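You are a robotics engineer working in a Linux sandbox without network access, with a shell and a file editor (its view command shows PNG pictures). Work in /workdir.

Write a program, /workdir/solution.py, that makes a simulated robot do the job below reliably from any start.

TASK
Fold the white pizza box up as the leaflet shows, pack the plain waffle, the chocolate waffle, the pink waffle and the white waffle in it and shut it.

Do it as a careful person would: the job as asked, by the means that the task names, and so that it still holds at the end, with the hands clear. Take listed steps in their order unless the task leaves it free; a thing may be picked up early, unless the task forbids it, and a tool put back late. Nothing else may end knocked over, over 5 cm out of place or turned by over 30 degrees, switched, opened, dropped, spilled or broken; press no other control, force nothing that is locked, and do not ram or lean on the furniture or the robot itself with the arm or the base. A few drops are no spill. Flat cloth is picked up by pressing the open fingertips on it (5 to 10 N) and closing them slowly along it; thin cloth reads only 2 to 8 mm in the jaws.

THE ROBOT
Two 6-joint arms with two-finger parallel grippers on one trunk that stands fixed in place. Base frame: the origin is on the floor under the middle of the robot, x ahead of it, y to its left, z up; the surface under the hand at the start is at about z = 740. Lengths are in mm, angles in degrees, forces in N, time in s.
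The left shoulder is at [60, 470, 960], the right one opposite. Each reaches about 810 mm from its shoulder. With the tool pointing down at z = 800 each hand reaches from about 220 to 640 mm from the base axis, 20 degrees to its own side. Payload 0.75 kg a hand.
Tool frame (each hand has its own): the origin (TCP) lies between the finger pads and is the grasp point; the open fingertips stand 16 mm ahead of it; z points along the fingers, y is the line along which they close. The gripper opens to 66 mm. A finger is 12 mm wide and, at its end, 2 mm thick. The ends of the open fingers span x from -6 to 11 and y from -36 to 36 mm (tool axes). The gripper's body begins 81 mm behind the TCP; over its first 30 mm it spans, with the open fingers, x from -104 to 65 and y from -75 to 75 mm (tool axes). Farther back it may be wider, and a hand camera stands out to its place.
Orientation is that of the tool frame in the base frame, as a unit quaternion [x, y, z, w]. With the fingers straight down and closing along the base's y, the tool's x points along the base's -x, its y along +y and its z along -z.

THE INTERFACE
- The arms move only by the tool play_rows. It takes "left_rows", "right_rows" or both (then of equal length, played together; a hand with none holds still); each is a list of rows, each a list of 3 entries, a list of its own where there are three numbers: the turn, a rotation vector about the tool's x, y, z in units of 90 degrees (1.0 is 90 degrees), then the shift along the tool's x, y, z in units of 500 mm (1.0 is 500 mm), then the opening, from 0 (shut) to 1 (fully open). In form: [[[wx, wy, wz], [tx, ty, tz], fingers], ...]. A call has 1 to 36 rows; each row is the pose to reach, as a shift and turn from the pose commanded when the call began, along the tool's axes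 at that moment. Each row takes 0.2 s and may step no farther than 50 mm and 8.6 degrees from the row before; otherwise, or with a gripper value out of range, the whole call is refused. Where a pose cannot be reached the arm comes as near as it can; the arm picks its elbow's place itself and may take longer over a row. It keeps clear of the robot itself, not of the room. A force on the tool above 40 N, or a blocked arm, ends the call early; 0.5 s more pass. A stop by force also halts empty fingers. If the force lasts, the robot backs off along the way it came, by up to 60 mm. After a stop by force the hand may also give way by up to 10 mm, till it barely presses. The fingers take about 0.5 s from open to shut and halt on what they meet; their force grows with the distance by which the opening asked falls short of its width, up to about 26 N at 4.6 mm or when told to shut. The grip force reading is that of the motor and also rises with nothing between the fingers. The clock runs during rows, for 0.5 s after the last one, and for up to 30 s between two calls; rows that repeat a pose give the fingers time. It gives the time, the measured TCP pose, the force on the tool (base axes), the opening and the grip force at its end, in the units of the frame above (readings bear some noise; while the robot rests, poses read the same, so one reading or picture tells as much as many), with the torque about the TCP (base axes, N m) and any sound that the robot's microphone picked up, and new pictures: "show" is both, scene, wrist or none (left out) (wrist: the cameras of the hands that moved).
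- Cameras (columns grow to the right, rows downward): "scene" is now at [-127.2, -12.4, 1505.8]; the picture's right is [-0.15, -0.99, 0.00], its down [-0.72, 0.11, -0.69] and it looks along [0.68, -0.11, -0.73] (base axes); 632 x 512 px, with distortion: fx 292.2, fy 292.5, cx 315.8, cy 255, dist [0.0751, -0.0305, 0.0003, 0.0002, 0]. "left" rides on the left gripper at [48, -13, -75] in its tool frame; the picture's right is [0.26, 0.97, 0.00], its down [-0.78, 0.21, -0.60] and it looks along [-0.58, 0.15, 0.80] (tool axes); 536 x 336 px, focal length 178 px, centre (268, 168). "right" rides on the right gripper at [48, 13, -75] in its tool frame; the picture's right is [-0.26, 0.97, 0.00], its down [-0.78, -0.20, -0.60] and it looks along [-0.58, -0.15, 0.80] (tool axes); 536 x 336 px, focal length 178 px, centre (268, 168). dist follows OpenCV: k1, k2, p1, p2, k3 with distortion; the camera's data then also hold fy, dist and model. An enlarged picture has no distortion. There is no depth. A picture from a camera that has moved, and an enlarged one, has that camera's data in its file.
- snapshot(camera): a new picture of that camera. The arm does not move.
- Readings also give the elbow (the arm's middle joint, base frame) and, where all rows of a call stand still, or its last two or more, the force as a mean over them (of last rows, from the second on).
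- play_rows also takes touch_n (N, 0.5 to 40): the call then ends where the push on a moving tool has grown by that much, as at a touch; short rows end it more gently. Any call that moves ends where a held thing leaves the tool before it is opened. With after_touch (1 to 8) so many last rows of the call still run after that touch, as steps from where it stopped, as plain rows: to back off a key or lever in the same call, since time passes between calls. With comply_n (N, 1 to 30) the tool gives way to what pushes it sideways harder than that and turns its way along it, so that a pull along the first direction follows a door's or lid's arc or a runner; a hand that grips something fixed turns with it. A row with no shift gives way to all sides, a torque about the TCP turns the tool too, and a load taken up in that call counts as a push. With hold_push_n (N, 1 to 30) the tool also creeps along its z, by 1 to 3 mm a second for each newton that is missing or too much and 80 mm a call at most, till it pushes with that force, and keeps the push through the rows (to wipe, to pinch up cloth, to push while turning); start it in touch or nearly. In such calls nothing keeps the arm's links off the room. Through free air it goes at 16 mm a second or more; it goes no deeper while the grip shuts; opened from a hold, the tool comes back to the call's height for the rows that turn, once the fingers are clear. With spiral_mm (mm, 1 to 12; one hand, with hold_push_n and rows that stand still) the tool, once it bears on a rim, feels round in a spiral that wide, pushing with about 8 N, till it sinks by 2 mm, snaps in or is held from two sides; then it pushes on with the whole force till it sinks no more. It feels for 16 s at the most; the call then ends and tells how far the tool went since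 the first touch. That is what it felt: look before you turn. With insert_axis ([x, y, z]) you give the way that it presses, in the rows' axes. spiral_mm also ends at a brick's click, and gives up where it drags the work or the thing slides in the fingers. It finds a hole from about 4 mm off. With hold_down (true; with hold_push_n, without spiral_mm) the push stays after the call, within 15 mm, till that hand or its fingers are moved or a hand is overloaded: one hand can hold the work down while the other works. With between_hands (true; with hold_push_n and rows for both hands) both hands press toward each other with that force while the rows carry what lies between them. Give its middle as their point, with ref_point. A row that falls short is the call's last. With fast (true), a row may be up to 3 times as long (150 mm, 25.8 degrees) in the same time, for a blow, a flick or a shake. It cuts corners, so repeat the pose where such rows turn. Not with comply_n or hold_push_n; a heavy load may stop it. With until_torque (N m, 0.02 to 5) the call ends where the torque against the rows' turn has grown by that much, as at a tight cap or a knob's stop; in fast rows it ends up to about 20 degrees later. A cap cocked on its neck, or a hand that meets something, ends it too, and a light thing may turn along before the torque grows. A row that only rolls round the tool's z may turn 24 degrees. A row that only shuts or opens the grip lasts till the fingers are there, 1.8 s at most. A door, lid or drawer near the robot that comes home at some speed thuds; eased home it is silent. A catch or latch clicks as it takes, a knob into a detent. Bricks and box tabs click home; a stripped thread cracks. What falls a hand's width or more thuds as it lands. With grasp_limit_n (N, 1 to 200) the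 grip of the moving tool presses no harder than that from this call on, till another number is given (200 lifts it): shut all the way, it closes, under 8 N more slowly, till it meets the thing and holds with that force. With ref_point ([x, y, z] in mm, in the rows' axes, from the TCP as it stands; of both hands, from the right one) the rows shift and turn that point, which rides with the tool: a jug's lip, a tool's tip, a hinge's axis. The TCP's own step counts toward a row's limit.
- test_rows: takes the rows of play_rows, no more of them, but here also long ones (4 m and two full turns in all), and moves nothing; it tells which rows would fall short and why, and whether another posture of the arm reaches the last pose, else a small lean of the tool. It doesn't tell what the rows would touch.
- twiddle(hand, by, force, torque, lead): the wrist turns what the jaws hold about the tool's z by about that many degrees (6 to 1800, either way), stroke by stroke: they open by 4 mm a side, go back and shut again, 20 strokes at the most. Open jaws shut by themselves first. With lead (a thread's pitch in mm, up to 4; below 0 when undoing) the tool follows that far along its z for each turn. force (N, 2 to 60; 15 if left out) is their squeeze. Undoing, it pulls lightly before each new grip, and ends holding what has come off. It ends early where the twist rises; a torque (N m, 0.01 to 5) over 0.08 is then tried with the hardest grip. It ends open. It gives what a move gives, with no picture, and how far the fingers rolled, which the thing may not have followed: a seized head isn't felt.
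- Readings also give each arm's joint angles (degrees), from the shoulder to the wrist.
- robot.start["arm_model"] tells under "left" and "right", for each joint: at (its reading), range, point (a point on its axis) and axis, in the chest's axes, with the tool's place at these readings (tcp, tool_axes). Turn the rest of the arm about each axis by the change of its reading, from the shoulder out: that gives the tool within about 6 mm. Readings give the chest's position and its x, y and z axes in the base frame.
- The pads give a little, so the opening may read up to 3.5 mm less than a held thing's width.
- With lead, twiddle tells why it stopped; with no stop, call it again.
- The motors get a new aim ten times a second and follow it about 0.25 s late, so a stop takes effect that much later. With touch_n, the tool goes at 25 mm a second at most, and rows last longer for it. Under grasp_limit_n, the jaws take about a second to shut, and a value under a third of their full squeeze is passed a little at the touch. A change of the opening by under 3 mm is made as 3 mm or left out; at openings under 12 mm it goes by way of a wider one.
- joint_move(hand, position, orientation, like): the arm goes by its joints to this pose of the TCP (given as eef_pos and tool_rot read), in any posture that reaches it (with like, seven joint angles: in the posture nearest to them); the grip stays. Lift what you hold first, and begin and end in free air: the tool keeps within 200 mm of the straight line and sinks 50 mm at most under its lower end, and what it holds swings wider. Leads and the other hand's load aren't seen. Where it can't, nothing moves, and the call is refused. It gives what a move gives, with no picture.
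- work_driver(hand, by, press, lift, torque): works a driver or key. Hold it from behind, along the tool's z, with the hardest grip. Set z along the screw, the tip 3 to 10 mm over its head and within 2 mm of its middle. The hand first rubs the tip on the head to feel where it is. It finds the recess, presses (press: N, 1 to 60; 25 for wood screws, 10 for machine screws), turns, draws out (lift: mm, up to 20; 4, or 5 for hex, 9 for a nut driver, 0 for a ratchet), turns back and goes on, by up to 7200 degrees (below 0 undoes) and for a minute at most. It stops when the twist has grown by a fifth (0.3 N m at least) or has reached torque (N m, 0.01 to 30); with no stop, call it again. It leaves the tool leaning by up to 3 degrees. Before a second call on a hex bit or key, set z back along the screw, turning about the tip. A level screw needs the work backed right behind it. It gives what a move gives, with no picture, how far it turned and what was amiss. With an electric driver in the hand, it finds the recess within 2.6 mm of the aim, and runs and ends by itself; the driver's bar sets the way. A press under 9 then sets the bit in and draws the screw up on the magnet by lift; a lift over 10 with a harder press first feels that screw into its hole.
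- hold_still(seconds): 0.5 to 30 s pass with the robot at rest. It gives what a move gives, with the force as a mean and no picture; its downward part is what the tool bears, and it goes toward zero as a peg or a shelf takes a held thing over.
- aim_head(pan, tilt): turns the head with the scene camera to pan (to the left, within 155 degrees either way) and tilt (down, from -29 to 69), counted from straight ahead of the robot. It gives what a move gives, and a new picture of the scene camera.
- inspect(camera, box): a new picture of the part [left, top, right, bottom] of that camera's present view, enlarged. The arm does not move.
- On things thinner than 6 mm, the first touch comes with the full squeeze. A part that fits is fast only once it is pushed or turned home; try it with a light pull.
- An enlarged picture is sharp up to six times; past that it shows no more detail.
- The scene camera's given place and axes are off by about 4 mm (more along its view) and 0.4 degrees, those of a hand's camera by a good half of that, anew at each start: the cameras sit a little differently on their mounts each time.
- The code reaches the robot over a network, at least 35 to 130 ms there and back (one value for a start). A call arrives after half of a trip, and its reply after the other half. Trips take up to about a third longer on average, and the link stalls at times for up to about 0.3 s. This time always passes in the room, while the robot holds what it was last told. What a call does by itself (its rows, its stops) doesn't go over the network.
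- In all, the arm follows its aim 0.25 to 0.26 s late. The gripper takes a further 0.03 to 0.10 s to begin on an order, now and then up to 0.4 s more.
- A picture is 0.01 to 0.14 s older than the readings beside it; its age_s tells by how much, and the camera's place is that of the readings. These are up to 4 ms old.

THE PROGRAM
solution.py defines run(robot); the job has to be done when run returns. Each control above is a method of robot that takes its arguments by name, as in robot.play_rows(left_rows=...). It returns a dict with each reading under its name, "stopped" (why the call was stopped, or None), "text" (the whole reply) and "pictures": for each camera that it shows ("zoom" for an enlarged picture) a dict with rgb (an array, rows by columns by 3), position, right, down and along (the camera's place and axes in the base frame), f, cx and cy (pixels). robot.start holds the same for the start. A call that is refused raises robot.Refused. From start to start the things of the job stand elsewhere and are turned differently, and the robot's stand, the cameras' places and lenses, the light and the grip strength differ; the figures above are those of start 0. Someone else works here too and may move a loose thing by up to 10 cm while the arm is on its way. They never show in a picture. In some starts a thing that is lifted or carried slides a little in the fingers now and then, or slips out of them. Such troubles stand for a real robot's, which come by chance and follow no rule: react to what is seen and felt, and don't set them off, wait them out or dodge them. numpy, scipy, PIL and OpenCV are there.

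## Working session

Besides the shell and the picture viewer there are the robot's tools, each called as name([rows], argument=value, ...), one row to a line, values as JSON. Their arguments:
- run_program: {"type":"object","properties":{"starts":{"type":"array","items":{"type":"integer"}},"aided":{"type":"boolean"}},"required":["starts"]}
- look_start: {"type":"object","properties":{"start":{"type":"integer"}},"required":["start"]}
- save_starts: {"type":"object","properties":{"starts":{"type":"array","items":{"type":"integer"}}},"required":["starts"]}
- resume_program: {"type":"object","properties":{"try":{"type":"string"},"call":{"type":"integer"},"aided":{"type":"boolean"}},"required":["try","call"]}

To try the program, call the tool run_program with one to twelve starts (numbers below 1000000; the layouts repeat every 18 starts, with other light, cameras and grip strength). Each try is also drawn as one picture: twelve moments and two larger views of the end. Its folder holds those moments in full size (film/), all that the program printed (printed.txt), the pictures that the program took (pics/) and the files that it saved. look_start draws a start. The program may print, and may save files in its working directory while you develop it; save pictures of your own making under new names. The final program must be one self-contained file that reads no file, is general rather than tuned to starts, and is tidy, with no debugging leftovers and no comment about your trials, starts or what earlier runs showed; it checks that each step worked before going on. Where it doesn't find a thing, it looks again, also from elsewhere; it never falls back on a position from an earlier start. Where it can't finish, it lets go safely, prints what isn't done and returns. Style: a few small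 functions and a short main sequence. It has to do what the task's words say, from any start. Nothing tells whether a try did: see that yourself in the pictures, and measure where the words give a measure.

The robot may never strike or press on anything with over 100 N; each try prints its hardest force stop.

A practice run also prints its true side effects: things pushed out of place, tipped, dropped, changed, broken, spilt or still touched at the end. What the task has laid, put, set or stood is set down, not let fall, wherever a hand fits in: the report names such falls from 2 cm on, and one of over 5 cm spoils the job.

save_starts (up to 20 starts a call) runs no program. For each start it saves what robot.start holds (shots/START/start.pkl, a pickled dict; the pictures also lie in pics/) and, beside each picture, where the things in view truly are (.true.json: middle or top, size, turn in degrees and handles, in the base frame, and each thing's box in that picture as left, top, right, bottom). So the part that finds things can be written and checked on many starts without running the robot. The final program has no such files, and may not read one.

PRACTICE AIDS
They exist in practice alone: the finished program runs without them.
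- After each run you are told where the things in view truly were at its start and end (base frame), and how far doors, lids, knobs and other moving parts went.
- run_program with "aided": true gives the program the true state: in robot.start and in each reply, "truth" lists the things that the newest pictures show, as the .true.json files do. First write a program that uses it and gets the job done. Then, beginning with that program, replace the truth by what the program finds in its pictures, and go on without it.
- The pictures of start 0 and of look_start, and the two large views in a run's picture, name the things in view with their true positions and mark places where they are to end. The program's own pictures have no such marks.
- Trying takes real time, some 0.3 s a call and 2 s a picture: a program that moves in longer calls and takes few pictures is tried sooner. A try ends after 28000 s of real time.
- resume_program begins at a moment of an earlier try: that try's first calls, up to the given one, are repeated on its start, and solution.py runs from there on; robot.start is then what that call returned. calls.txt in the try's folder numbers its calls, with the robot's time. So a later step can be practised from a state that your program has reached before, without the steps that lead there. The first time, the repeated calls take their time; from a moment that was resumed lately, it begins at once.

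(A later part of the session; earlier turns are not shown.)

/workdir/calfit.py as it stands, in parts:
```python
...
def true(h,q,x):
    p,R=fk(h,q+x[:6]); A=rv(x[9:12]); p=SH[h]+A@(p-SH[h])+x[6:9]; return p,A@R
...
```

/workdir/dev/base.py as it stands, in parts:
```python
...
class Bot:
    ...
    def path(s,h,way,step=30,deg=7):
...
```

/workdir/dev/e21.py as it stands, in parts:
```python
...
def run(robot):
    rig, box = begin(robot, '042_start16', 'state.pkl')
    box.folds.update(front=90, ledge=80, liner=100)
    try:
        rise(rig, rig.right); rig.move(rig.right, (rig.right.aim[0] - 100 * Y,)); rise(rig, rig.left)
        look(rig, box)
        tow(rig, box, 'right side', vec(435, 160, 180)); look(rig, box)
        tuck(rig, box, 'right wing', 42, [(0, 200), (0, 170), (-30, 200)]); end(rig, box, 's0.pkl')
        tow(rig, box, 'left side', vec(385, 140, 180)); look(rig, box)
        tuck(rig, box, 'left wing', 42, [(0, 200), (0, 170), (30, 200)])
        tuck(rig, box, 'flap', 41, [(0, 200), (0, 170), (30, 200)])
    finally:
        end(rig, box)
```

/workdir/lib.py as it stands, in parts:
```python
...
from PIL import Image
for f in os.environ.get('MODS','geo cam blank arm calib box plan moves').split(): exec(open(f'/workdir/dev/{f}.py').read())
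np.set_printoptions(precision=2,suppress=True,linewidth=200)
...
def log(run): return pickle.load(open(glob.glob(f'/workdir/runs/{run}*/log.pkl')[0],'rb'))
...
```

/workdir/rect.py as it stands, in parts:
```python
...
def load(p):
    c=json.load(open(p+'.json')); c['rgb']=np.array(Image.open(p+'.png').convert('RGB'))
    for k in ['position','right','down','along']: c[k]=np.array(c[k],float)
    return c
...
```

```bash
cd /workdir && cat runs/042_start16/printed.txt | cut -c1-160 | head -14; cat runs/041_start16/printed.txt | cut -c1-160| head -22; python3 - <<'E'
import sys; sys.path.insert(0,'/workdir')
from lib import *
L=log('042_start16')
for c,S,r in L:
    if 'click' in r.get('text',''): print([k for k in r], {k:r[k] for k in r if 'hear' in k or 'sound' in k}); break
seen=set()
for run in glob.glob('/workdir/runs/0[1-5]*/log.pkl'):
    try: L=pickle.load(open(run,'rb'))
    except Exception: continue
    for e in L:
        r=e[2] if len(e)>2 and isinstance(e[2],dict) else {}
        for line in r.get('text','').split('\n'):
            if any(w in line for w in ('short','reach','meet','stopp','blocked','left the')):
                import re; key=re.sub(r'[-\d.]+','#',line)[:70]
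                if key not in seen: seen.add(key); print(run[14:17],repr(r.get('stopped'))[:60],'|',line[:230])
E
```

```text
   start [90.0, 70.7, 109.5] w 8.2 F [ 0.6 -1.5 27.3] tip [ 83.8 -71.   50.9]
[  0.   0. -24.]
   TEXT 2 heard: click, click
   11 [89.6, 82.6, 97.9] w 11.2 F [ 0.  -2.1 23.6] tip [ 84.  -69.5  47.6]
   push 27 [89.6, 83.2, 97.3] w 11.6 F [ 0.5  0.4 28.2] tip [ 83.9 -69.4  47.3]
   push 30 [89.5, 82.2, 96.9] w 11.2 F [ 4.1  6.7 26.9] tip [ 83.9 -64.5  36. ]
   push 33 [89.5, 82.2, 96.9] w 11.2 F [ 3.7  7.  28.2] tip [ 83.4 -63.8  35.3]
   width 0 [89.6, 82.3, 98.2] w 8.2 F [ 3.6  6.  29.9] tip [ 83.5 -63.2  34.7]
   width 12 [89.5, 80.6, 98.5] w 12.2 F [ 3.2  5.1 27.7] tip [ 83.  -61.5  31.5]
   width 0 [89.6, 80.8, 99.7] w 8.2 F [ 3.1  4.5 28. ] tip [ 82.8 -61.2  31. ]
   width 12 [89.5, 79.0, 100.0] w 12.2 F [ 3.5  3.8 26.1] tip [ 79.2 -57.8  26.6]
   free [89.5, 79.0, 100.0] w 12.2 F [ 3.6  7.9 -3.5] tip [ 85.9 -75.6  57. ]
   off [89.5, 79.0, 100.0] w 12.2 F [ 4.1 10.2 -4.6] tip [ 84.3 -75.2  76. ]
   20 [89.5, 79.0, 100.0] w 20.1 F [ 3.5  9.  -4. ] tip [ 84.3 -75.   76.1]
   T 12 on top w 8.2 F [-3.5 -8.3  3.5] tip [ 84.4 -74.6  57.3] fw=90 iw=120 top=59 Rs=88 Ls=89 RBe=91 LBe=86 (413, 119, 742, -180, 0)
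   T 14 push 8 w 8.2 F [ 0.   0.7 11. ] tip [ 84.6 -74.3  56. ]  
   T 16 push 16 w 8.2 F [ 0.4  2.2 19.6] tip [ 84.4 -73.6  55.2] top=60 bw=-1 
   T 18 push 24 w 8.2 F [ 2.2  2.6 26.7] tip [ 84.2 -72.   53.2]  
   T 23 width 13 w 13.3 F [-1.  -0.7 27.6] tip [ 84.2 -71.5  51.2] iw=106 top=70 bw=0 (414, 120, 742, -179, 0)
   T 26 width 18 w 18.4 F [ 1.1 -0.2 27.5] tip [ 84.2 -71.5  51.2]  
   T 29 width 24 w 24.1 F [ 1.7  1.4 26.7] tip [ 84.2 -71.5  51.1]  
   T 34 width 18 w 18.4 F [ 1.3  0.7 27.5] tip [ 84.1 -71.5  51.1]  
   T 37 width 13 w 13.3 F [ 1.5  1.3 26.9] tip [ 84.1 -71.5  51.1]  
   T 40 width 0 w 8.2 F [ 0.7 -1.5 27.4] tip [ 83.9 -71.2  50.9] iw=110 top=71 Ls=88 (413, 119, 742, 180, 0)
STATE state.pkl at call 375
Traceback (most recent call last):
  File "solution.py", line 1061, in run
    do(other, (p + 20 * UP, None, None, FREE), ()); see('off')
    ~~^^^^^^^^^^^^^^^^^^^^^^^^^^^^^^^^^^^^^^^^^^^^
  File "solution.py", line 1045, in do
    stop = rig.move(a, *w, **k)
  File "solution.py", line 398, in move
['stopped', 'text', 't', 'left_eef_pos', 'left_tool_rot', 'left_ft_force', 'left_mean force', 'left_ft_torque', 'left_gripper_width', 'left_finger_force', 'left_joint angles', 'left_elbow', 'right_eef_pos', 'right_tool_rot', 'right_ft_force', 'right_mean force', 'right_ft_torque', 'right_gripper_width', 'right_finger_force', 'right_joint angles', 'right_elbow', "left joints allow a turn about the tool's z of", 'chest position', 'chest axes', 'head pan, tilt', 'heard', 'stops so far', 'truth', 'pictures'] {'heard': 'click, click'}
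013 'stopped in row 3 (left hand): the force on the tool passed  | stopped in row 3 (left hand): the force on the tool passed its limit at 40 N (the readings are from after the stop); the commanded pose is now the measured one
013 'stopped in row 3 (right hand): the force on the tool passed | stopped in row 3 (right hand): the force on the tool passed its limit at 45 N (the readings are from after the stop); the commanded pose is now the measured one
040 'stopped in row 3 (left hand): the held thing left the tool; | stopped in row 3 (left hand): the held thing left the tool; the commanded pose is now the measured one
039 'stopped (right hand): the arm was blocked (hand on the othe | stopped (right hand): the arm was blocked (hand on the other arm); the commanded pose is now the measured one
018 None | right hand out of reach, approached as far as the arm can: row 1 (row 1: the arm would meet the robot's body; short by 7.0 mm and 0.0 degrees)
022 None | left hand out of reach, approached as far as the arm can: row 10 (row 10: the arm can't take that pose from this posture; short by 10.0 mm and 4.0 degrees)
```

```bash
cd /workdir && python3 - <<'E'
import sys; sys.path.insert(0,'/workdir')
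from lib import *
for s in range(18):
    T={}
    for c in ['scene','left','right']:
        for t in json.load(open(f'/workdir/shots/{s}/pics/000_{c}.true.json'))['things']:
            p=t.get('centre') or t.get('top')
            if p and 'pizza' not in t['name'] and 'waffle' not in t['name']: T[(t['name'],*p)]=t
    L=sorted([(k[2]-max(t.get('size',[0,0])[:2])/2,k) for k,t in T.items() if k[2]>0])[:1]
    Rr=sorted([(-k[2],k) for k,t in T.items() if k[2]<0])[:1]
    print(s,L,Rr)
E
```

```text
0 [] [(403.0, ('power valve', 350.0, -403.0, 792.0))]
1 [] [(395.0, ('small valve', 310.0, -395.0, 778.0))]
2 [] [(395.0, ('small valve', 310.0, -395.0, 778.0))]
3 [] [(395.0, ('small valve', 310.0, -395.0, 778.0))]
4 [] [(395.0, ('small valve', 310.0, -395.0, 778.0))]
5 [] [(445.0, ('small valve', 310.0, -445.0, 778.0))]
6 [] [(445.0, ('small valve', 360.0, -445.0, 778.0))]
7 [] [(445.0, ('small valve', 260.0, -445.0, 778.0))]
8 [] [(445.0, ('small valve', 260.0, -445.0, 778.0))]
9 [] [(403.0, ('power valve', 400.0, -403.0, 792.0))]
10 [] [(395.0, ('small valve', 310.0, -395.0, 778.0))]
11 [] [(403.0, ('power valve', 400.0, -403.0, 792.0))]
12 [] [(395.0, ('small valve', 310.0, -395.0, 778.0))]
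13 [] [(395.0, ('small valve', 360.0, -395.0, 778.0))]
14 [] [(715.0, ('amplifier chassis', 465.0, -715.0, 796.0))]
15 [] [(395.0, ('small valve', 310.0, -395.0, 778.0))]
16 [] [(445.0, ('small valve', 260.0, -445.0, 778.0))]
17 [] [(445.0, ('small valve', 260.0, -445.0, 778.0))]
```

```bash
cd /workdir && cat mk.sh && wc -l dev/*.py && ls
```

```text
#!/bin/bash
cd /workdir; cat $(for f in "$@"; do echo dev/$f.py; done) > solution.py; python3 -m py_compile solution.py; date
   218 dev/arm.py
    60 dev/base.py
    67 dev/blank.py
   172 dev/box.py
    89 dev/calib.py
    66 dev/cam.py
    90 dev/dbg.py
    15 dev/e1.py
    66 dev/e10.py
    32 dev/e11.py
    15 dev/e12.py
    25 dev/e13.py
    20 dev/e14.py
    14 dev/e15.py
    20 dev/e16.py
    32 dev/e17.py
    23 dev/e18.py
    31 dev/e19.py
    19 dev/e2.py
    31 dev/e20.py
    21 dev/e21.py
    16 dev/e22.py
    47 dev/e23.py
    53 dev/e24.py
    37 dev/e25.py
    22 dev/e26.py
    23 dev/e27.py
    27 dev/e28.py
    19 dev/e29.py
    22 dev/e3.py
    31 dev/e4.py
    40 dev/e5.py
    18 dev/e6.py
    19 dev/e7.py
    25 dev/e8.py
    45 dev/e9.py
    14 dev/exp.py
     3 dev/fit.py
    74 dev/geo.py
    22 dev/kin.py
    81 dev/lid.py
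    17 dev/look.py
   186 dev/moves.py
    89 dev/pack.py
    87 dev/plan.py
    43 dev/waffle.py
  2186 total
__pycache__
calfit.py
dev
dry.py
idfit.py
kfit.py
lib.py
mk.sh
mont.py
ov.py
pics
pnp.py
rect.py
runs
shots
solution.py
start0
```

```bash
cd /workdir/dev && cat geo.py cam.py blank.py arm.py
```

```text
"""Folds the pizza box as its leaflet shows, packs the four waffles and shuts the lid.

Lengths are in mm, angles in degrees. The box frame has its origin on the table under the middle of
the box's floor, x across the box and y from the front wall toward the lid.
"""
import copy
from itertools import product

import cv2
import numpy as np
from scipy.ndimage import gaussian_filter, map_coordinates
from scipy.optimize import least_squares
from scipy.spatial.transform import Rotation

TABLE = 740.0
CARD = 3.0
X, Y, UP = np.eye(3)


class Trouble(Exception):
    """A step that could not be finished."""


# ---------------------------------------------------------------- geometry

def vec(*values):
    return np.array(values, float)


def unit(v):
    return np.asarray(v, float) / np.linalg.norm(v, axis=-1, keepdims=True)


def capped(v, most):
    return v * min(1, most / (np.linalg.norm(v) + 1e-9))


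def spin(degrees):
    return Rotation.from_rotvec(degrees, degrees=True).as_matrix()


def spin_of(R):
    return Rotation.from_matrix(R).as_rotvec(degrees=True)


def turn(axis, degrees):
    (x, y, z), c, s = axis, np.cos(np.radians(degrees)), np.sin(np.radians(degrees))
    return c * np.eye(3) + s * np.array([[0, -z, y], [z, 0, -x], [-y, x, 0]]) + (1 - c) * np.outer(axis, axis)


def wrap(degrees):
    return (degrees + 180) % 360 - 180


def polar(degrees):
    return np.cos(np.radians(degrees)), np.sin(np.radians(degrees))


def bearing(v):
    return np.degrees(np.arctan2(v[1], v[0]))


def attitude(along, closing):
    """The tool orientation whose fingers point `along` and close as nearly as may be along `closing`."""
    z = unit(along)
    y = unit(closing - np.dot(closing, z) * z)
    return np.column_stack([np.cross(y, z), y, z])


def leaning(toward, lean, roll=0):
    """Fingers leaning from straight down toward a bearing, closing across it but for the roll."""
    return turn(UP, toward) @ turn(Y, 180 - lean) @ turn(UP, roll)


# ---------------------------------------------------------------- cameras

class View:
    """A picture with its camera."""

    def __init__(self, picture):
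        self.rgb = picture["rgb"]
        self.place = vec(*picture["position"])
        self.axes = np.column_stack([picture[k] for k in ("right", "down", "along")])
        self.focal = vec(picture["f"], picture.get("fy", picture["f"]))
        self.centre = vec(picture["cx"], picture["cy"])
        self.bend = (0, 0) if picture.get("dist") is None else picture["dist"][:2]
        self.size = vec(*self.rgb.shape[1::-1])
        self.light = gaussian_filter(np.log(self.rgb[..., 2] + 15.0), 0.7)
        self.paleness = self.light - 0.6 * gaussian_filter(np.log(self.rgb[..., 0] + 15.0), 0.7)

    def seen_from(self, place, axes):
        other = copy.copy(self)
        other.place, other.axes = place, axes
        return other

    def nudged(self, by):
        return self.seen_from(self.place + by[:3], spin(by[3:]) @ self.axes)

    def pixel(self, points):
        d = (points - self.place) @ self.axes
        xy = d[..., :2] / np.maximum(d[..., 2:], 1)
        r2 = (xy ** 2).sum(-1, keepdims=True)
        return xy * (1 + self.bend[0] * r2 + self.bend[1] * r2 ** 2) * self.focal + self.centre

    def shows(self, pixels, margin=3):
        return ((pixels > margin) & (pixels < self.size - 1 - margin)).all(-1)

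    def from_above(self, xs, ys, z):
        """The picture laid out on the level plane at height z, rows along xs and columns along ys."""
        grid = np.stack(np.broadcast_arrays(xs[:, None], ys[None], z), -1)
        return cv2.remap(self.rgb, self.pixel(grid).astype(np.float32), None, cv2.INTER_LINEAR)

    def normals(self, points, along, outward):
        """Where points of edges lie in the picture, and the way across each edge there."""
        at = self.pixel(points)
        tangent = unit(self.pixel(points + 0.5 * along) - at + 1e-9)
        across = tangent[:, ::-1] * [1, -1]
        side = np.sign(((self.pixel(points + 0.5 * outward) - at) * across).sum(1, keepdims=True))
        return at, across * side

    def edges(self, at, across, reach, image=None):
        """The nearby places where the picture falls from light to dark, and which of them were found."""
        steps = np.linspace(-reach, reach, 33)
        line = at[:, None] + across[:, None] * steps[:, None]
        image = self.light if image is None else image
        drop = sample(image, line - 0.8 * across[:, None]) - sample(image, line + 0.8 * across[:, None])
        lit = np.exp(sample(self.light, line - 2 * across[:, None]))
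        best = (drop * lit ** 1.5).argmax(1)
        each = np.arange(len(at))
        return line[each, best], (drop[each, best] > 0.04) & (best > 0) & (best < 32) & self.shows(at)


def sample(image, pixels):
    return map_coordinates(image, [pixels[..., 1], pixels[..., 0]], order=1, mode="nearest")


def misses(view, points, found, across):
    return ((view.pixel(points) - found) * across).sum(1)


# ---------------------------------------------------------------- the flat blank

HALF_OUTLINE = [(42, -183.5), (44, -186.7), (74, -186.7), (76, -183.5), (101.5, -183.5), (104, -135.5), (104, -129),
                (108, -129), (110, -135.4), (145, -135.4), (155, -115.4), (155, -75.7), (157, -75.7), (157, 75.7),
                (155, 75.7), (155, 113), (145, 133), (110, 133), (102.4, 136), (110, 137), (120, 143), (132, 158),
                (144.5, 182), (144.5, 254), (102.4, 270), (102.4, 277.2), (97.5, 277.2), (86, 317.8)]
OUTLINE = np.array(HALF_OUTLINE + [(-x, y) for x, y in HALF_OUTLINE[::-1]])
SLOTS = [np.array([(a, -74.7), (a, -70), (b, -70), (b, -74.7)]) for a, b in ((41, 77), (-77, -41))]


def rim(polygon, step=5.0):
    """Points along a polygon's longer edges, with the directions along the edge and out of the polygon."""
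    points, along = [], []
    for a, b in zip(polygon, np.roll(polygon, -1, 0)):
        length = np.linalg.norm(b - a)
        for t in np.arange(2.5, length - 2.4, step) if length > 4.5 else ():
            points.append((*(a + (b - a) * t / length), CARD))
            along.append((*(b - a) / length, 0))
    return np.array(points), np.array(along), np.cross(along, UP)


BLANK_RIM = [np.concatenate(part) for part in zip(rim(OUTLINE), *(rim(slot, 3) for slot in SLOTS))]


def placed(pose, points):
    """Box-frame points in the base frame, for a pose (x, y, yaw) of the box."""
    return np.asarray(points, float) @ turn(UP, pose[2]).T + vec(pose[0], pose[1], TABLE)


def rim_at(pose, edge=BLANK_RIM):
    R = turn(UP, pose[2]).T
    return placed(pose, edge[0]), edge[1] @ R, edge[2] @ R


def rough_blank(view):
    """The best match of the blank's outline on the table, and how good it is."""
    cell = 3.0
    xs, ys = np.arange(-130, 1000, cell), np.arange(-560, 720, cell)
    blue = view.from_above(xs, ys, TABLE + CARD)[..., 2].astype(np.float32)
    middle = blue[(xs > 260) & (xs < 580)][:, (ys > -200) & (ys < 380)]
    card = np.percentile(middle, 85)
    paleness = np.clip((blue / card - 0.72) / 0.2, 0, 1).astype(np.float32)
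    best = (-1, None)
    for yaw in range(0, 360, 3):
        shape = np.zeros((240, 240), np.uint8)
        corners = OUTLINE @ turn(UP, yaw)[:2, :2].T / cell + 120
        cv2.fillPoly(shape, [np.round(corners[:, ::-1] * 16).astype(np.int32)], 1, shift=4)
        inside = (shape - cv2.erode(shape, np.ones((9, 9)))).astype(np.float32)
        outside = (cv2.dilate(shape, np.ones((9, 9))) - shape).astype(np.float32)
        score = cv2.matchTemplate(paleness, inside / inside.sum() - outside / outside.sum(), cv2.TM_CCORR)
        row, column = np.unravel_index(score.argmax(), score.shape)
        if score.max() > best[0]:
            best = (score.max(), vec(xs[row + 120], ys[column + 120], yaw))
    return best


def fit_rim(view, pose, edge=BLANK_RIM, reaches=(8, 4, 2, 2)):
    """The pose that lays an outline on the picture's edges, and the share of the outline that was met."""
    for reach in reaches:
        at, across = view.normals(*rim_at(pose, edge))
        found, ok = view.edges(at, across, reach)
        fit = least_squares(lambda p: misses(view, placed(p, edge[0][ok]), found[ok], across[ok]), pose,
                            loss="cauchy", f_scale=max(0.5, reach / 5))
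        pose = fit.x
    return pose, (np.abs(fit.fun) < 1.2).sum() / len(at)




# ---------------------------------------------------------------- the arms

FLANGE = np.array([[0, 0, 1.0], [0, 1, 0], [-1, 0, 0]])
STIFFNESS = vec(2.0, 5.5, 4.0, 0.7, 2.7, 0.5) * 1000 * np.radians(1)    # of the joints, N mm per square degree
OPEN = 66.0
FREE = np.zeros(3)


def fingertip(finger=0, width=0.0):
    """The middle of a finger's end in the tool frame; finger is -1 or 1, or 0 for both when shut."""
    return vec(2.5, finger * width / 2, 14.8)


def droop(R):
    """How far the lowest corner of a finger's end lies under that end's middle."""
    return 5 * abs(R[2, 0]) + 1.2 * abs(R[2, 1])


def strides(a, b):
    """How many rows it takes from one pose to another."""
    return int(max(np.linalg.norm(b[0] - a[0]) / 45, np.linalg.norm(spin_of(a[1].T @ b[1])) / 8)) + 1


def between(a, b, t):
    return a[0] + t * (b[0] - a[0]), a[1] @ spin(t * spin_of(a[1].T @ b[1])), b[2]


class Arm:
    """One arm. Its motors' joint angles give the true pose once `error` is known."""

    def __init__(self, name, start):
        self.name = name
        self.side = 1 if name == "right" else -1
        self.shoulder = vec(60, -470 * self.side, 960)
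        self.error = np.zeros(18)    # joint offsets; shift and tilt of the shoulder; shift and turn of the camera
        self.read(start)
        self.told = self.motor_pose(self.q)
        self.aim = (*self.pose(), self.width, FREE)
        camera, (p, R) = View(start["pictures"][name]), self.told
        self.mount = R.T @ (camera.place - p), R.T @ camera.axes

    def read(self, reply):
        get = lambda key: reply[f"{self.name}_{key}"]
        angles = np.delete(get("joint angles"), 2)
        q = self.motor_joints(vec(*get("eef_pos")), Rotation.from_quat(get("tool_rot")).as_matrix(), angles)
        self.q = angles if q is None else q
        self.force, self.width = vec(*get("ft_force")), get("gripper_width")

    def motor_pose(self, q):
        upper = turn(UP, self.side * q[0]) @ turn(Y, q[1])
        fore = upper @ turn(Y, q[2] - 90)
        R = fore @ turn(X, self.side * q[3]) @ turn(Y, q[4]) @ turn(X, self.side * q[5]) @ FLANGE
        return self.shoulder + upper @ vec(60, 0, 300) + 300 * fore[:, 0] + 200 * R[:, 2], R

    def motor_joints(self, p, R, like):
        wrist = p - 200 * R[:, 2] - self.shoulder
        span, upper, fore = np.linalg.norm(wrist), np.hypot(60, 300), 300
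        if span > upper + fore - 1:
            return None
        rise = bearing((np.hypot(*wrist[:2]), wrist[2]))
        corner = lambda a, b: np.degrees(np.arccos((a * a + span * span - b * b) / (2 * a * span)))
        lift, pitch = bearing((60, 300)) - rise - corner(upper, fore), corner(fore, upper) - rise
        M = (turn(UP, bearing(wrist)) @ turn(Y, pitch)).T @ R @ FLANGE.T
        bend = np.degrees(np.arccos(np.clip(M[0, 0], -1, 1)))
        twist, roll = self.side * bearing((-M[2, 0], M[1, 0])), self.side * bearing((M[0, 2], M[0, 1]))
        arm = self.side * bearing(wrist), lift, pitch + 90 - lift
        both = vec(*arm, twist, bend, roll), vec(*arm, wrap(twist + 180), -bend, wrap(roll + 180))
        return min(both, key=lambda q: np.abs(q - like)[3:5].sum())

    def pose(self, q=None, error=None):
        """The true pose of the tool at these motor angles."""
        e = self.error if error is None else error
        p, R = self.motor_pose((self.q if q is None else q) + e[:6])
        tilt = spin(e[9:12])
        return self.shoulder + e[6:9] + tilt @ (p - self.shoulder), tilt @ R

    def joints(self, p, R, like=vec(0, 0, 90, 0, 60, 0)):
        """The motor angles for a true pose, or None where the arm cannot take it."""
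        back = spin(self.error[9:12]).T
        q = self.motor_joints(self.shoulder + back @ (p - self.shoulder - self.error[6:9]), back @ R, like)
        if q is None or q[1] > 68 or q[2] < 20 or q[4] > 122 or np.abs(q[[3, 5]]).max() > 168:
            return None
        return q - self.error[:6]

    def camera(self, view, q=None, error=None):
        """A picture of the hand's camera, seen from where that camera truly is."""
        e = self.error if error is None else error
        p, R = self.pose(q, e)
        return view.seen_from(p + R @ (self.mount[0] + e[12:15]), R @ self.mount[1] @ spin(e[15:]))

    def yielding(self, q):
        """How far each joint sags under the arm's weight, and the play that its friction leaves."""
        fore = turn(Y, q[1] + q[2] - 90)
        hand = 1.025 * (fore @ turn(X, q[3]) @ turn(Y, q[4]))[0, 0]
        elbow = 4.25 * fore[0, 0] + hand
        shoulder = elbow + 7.0 * np.sin(np.radians(q[1] + 11.3))
        return (vec(0, 0.125 * shoulder + 0.042, 0.251 * elbow - 0.572, 0, 0.11 * hand, 0),
                vec(0.122, 0.261 + 0.066 * shoulder, 0.729 - 0.082 * elbow, 0.17, 0.19, 0.156))

    def levers(self, q):
        """How far the fingertips go for a degree of each joint."""
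        tips = np.array([p + R @ fingertip() for p, R in map(self.motor_pose, q + np.eye(7, 6) * 0.1)])
        return (tips[:6] - tips[6]) / 0.1

    def bracing(self, q, push):
        """How far beyond these angles the joints have to be asked for the fingertips to give this push."""
        return self.levers(q) @ push / STIFFNESS if push.any() else 0

    def tip(self):
        p, R = self.pose()
        return p + R @ fingertip()

    def lag(self):
        return self.aim[0] + self.aim[1] @ fingertip() - self.tip()

    def lacking(self):
        """The further push that would make up for the fingertips' lag."""
        levers = self.levers(self.q)
        return np.linalg.solve(levers.T @ (levers / STIFFNESS[:, None]), self.lag())

    def orders(self, steps):
        """The poses to ask of the motors for these true poses: each beyond the joints' sag and play."""
        q = self.q
        sag, play = self.yielding(q)
        asked = self.motor_joints(*self.told, q)
        lead = np.clip((asked + sag - q) / play, -1, 1) if asked is not None else 0
        orders = []
        for p, R, width, push in steps:
            before, q = q, self.joints(p, R, q)
            if q is None:
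                raise Trouble(f"the {self.name} arm cannot reach {p.round()}")
            sag, play = self.yielding(q)
            q = q + self.bracing(q, push)
            lead = np.clip(lead + (q - before) / 0.12, -1, 1)
            orders.append((*self.motor_pose(q - sag + lead * play), width))
        return orders

    def rows(self, orders):
        p0, R0 = self.told
        return [[(spin_of(R0.T @ R) / 90).tolist(), (R0.T @ (p - p0) / 500).tolist(), width / OPEN] for p, R, width in orders]

    def steps(self, *waypoints, pace=25):
        """Waypoints (place, orientation, opening, push; None keeps it) cut into steps of `pace` mm at the most."""
        steps, last = [], self.aim
        for waypoint in waypoints:
            goal = [old if new is None else new for old, new in zip(last, (*waypoint, None, None, None, None))]
            swing = spin_of(last[1].T @ goal[1])
            count = int(max(np.linalg.norm(goal[0] - last[0]) / pace, np.linalg.norm(swing) / min(5, pace),
                            np.linalg.norm(goal[3] - last[3]) / 8) + 0.999)
            for t in np.arange(1, max(count, 1) + 1) / max(count, 1):
                steps.append((last[0] + t * (goal[0] - last[0]), last[1] @ spin(t * swing),
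                              float(last[2] + t * (goal[2] - last[2])), last[3] + t * (goal[3] - last[3])))
            last = goal
        return steps


class Rig:
    """The robot with its two arms and its head."""

    def __init__(self, robot):
        self.robot = robot
        self.arms = self.left, self.right = Arm("left", robot.start), Arm("right", robot.start)
        self.scene = View(robot.start["pictures"]["scene"])
        self.head_error = np.zeros(6)
        self.reply = robot.start

    def other(self, arm):
        return self.left if arm is self.right else self.right

    def call(self, control, **arguments):
        self.reply = getattr(self.robot, control)(**arguments)
        for arm in self.arms if "left_eef_pos" in self.reply else ():
            arm.read(self.reply)
        return self.reply

    def jump(self, arm, p, R):
        """Goes through free air by the joints."""
        q = arm.joints(p, R)
        if q is None:
            raise Trouble(f"the {arm.name} arm cannot reach {p.round()}")
        told = arm.motor_pose(q - arm.yielding(q)[0])
        self.call("joint_move", hand=arm.name, position=told[0].tolist(),
                  orientation=Rotation.from_matrix(told[1]).as_quat().tolist(), like=np.insert(q, 2, 0).tolist())
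        arm.told, arm.aim = told, (p, R, arm.aim[2], FREE)

    def play(self, paths, **options):
        """Plays steps of one arm or both; gives why they were stopped, or None."""
        length = max(map(len, paths.values()))
        paths = {arm: (path + path[-1:] * length)[:length] for arm, path in paths.items()}
        orders = {arm: [(*arm.told, 0)] + arm.orders(path) for arm, path in paths.items()}
        cuts = [max(strides(*each[k:k + 2]) for each in orders.values()) for k in range(length)]
        ticks = [(k, (n + 1) / count) for k, count in enumerate(cuts) for n in range(count)]
        for first in range(0, len(ticks), 36):
            part = ticks[first:first + 36]
            asked = {arm: [between(*each[k:k + 2], t) for k, t in part] for arm, each in orders.items()}
            stopped = self.call("play_rows", **{arm.name + "_rows": arm.rows(each) for arm, each in asked.items()},
                                **options)["stopped"]
            for arm, path in paths.items():
                arm.told, arm.aim = asked[arm][-1][:2], path[part[-1][0]]
            if stopped:
                for arm in self.arms:
                    arm.told, arm.aim = arm.motor_pose(arm.q - arm.yielding(arm.q)[0]), (*arm.pose(), arm.aim[2], FREE)
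                return stopped

    def move(self, arm, *waypoints, pace=25, **options):
        return self.play({arm: arm.steps(*waypoints, pace=pace)}, **options)

    def glance(self, arm):
        return arm.camera(View(self.call("snapshot", camera=arm.name)["pictures"][arm.name]))

    def zoom(self, points, margin=8):
        """An enlarged scene picture that holds these points."""
        pixels = self.scene.pixel(np.asarray(points))
        box = np.r_[np.maximum(pixels.min(0) - margin, 0), np.minimum(pixels.max(0) + margin, self.scene.size)]
        view = View(self.call("inspect", camera="scene", box=[int(v) for v in box])["pictures"]["zoom"])
        return view.nudged(self.head_error)
```

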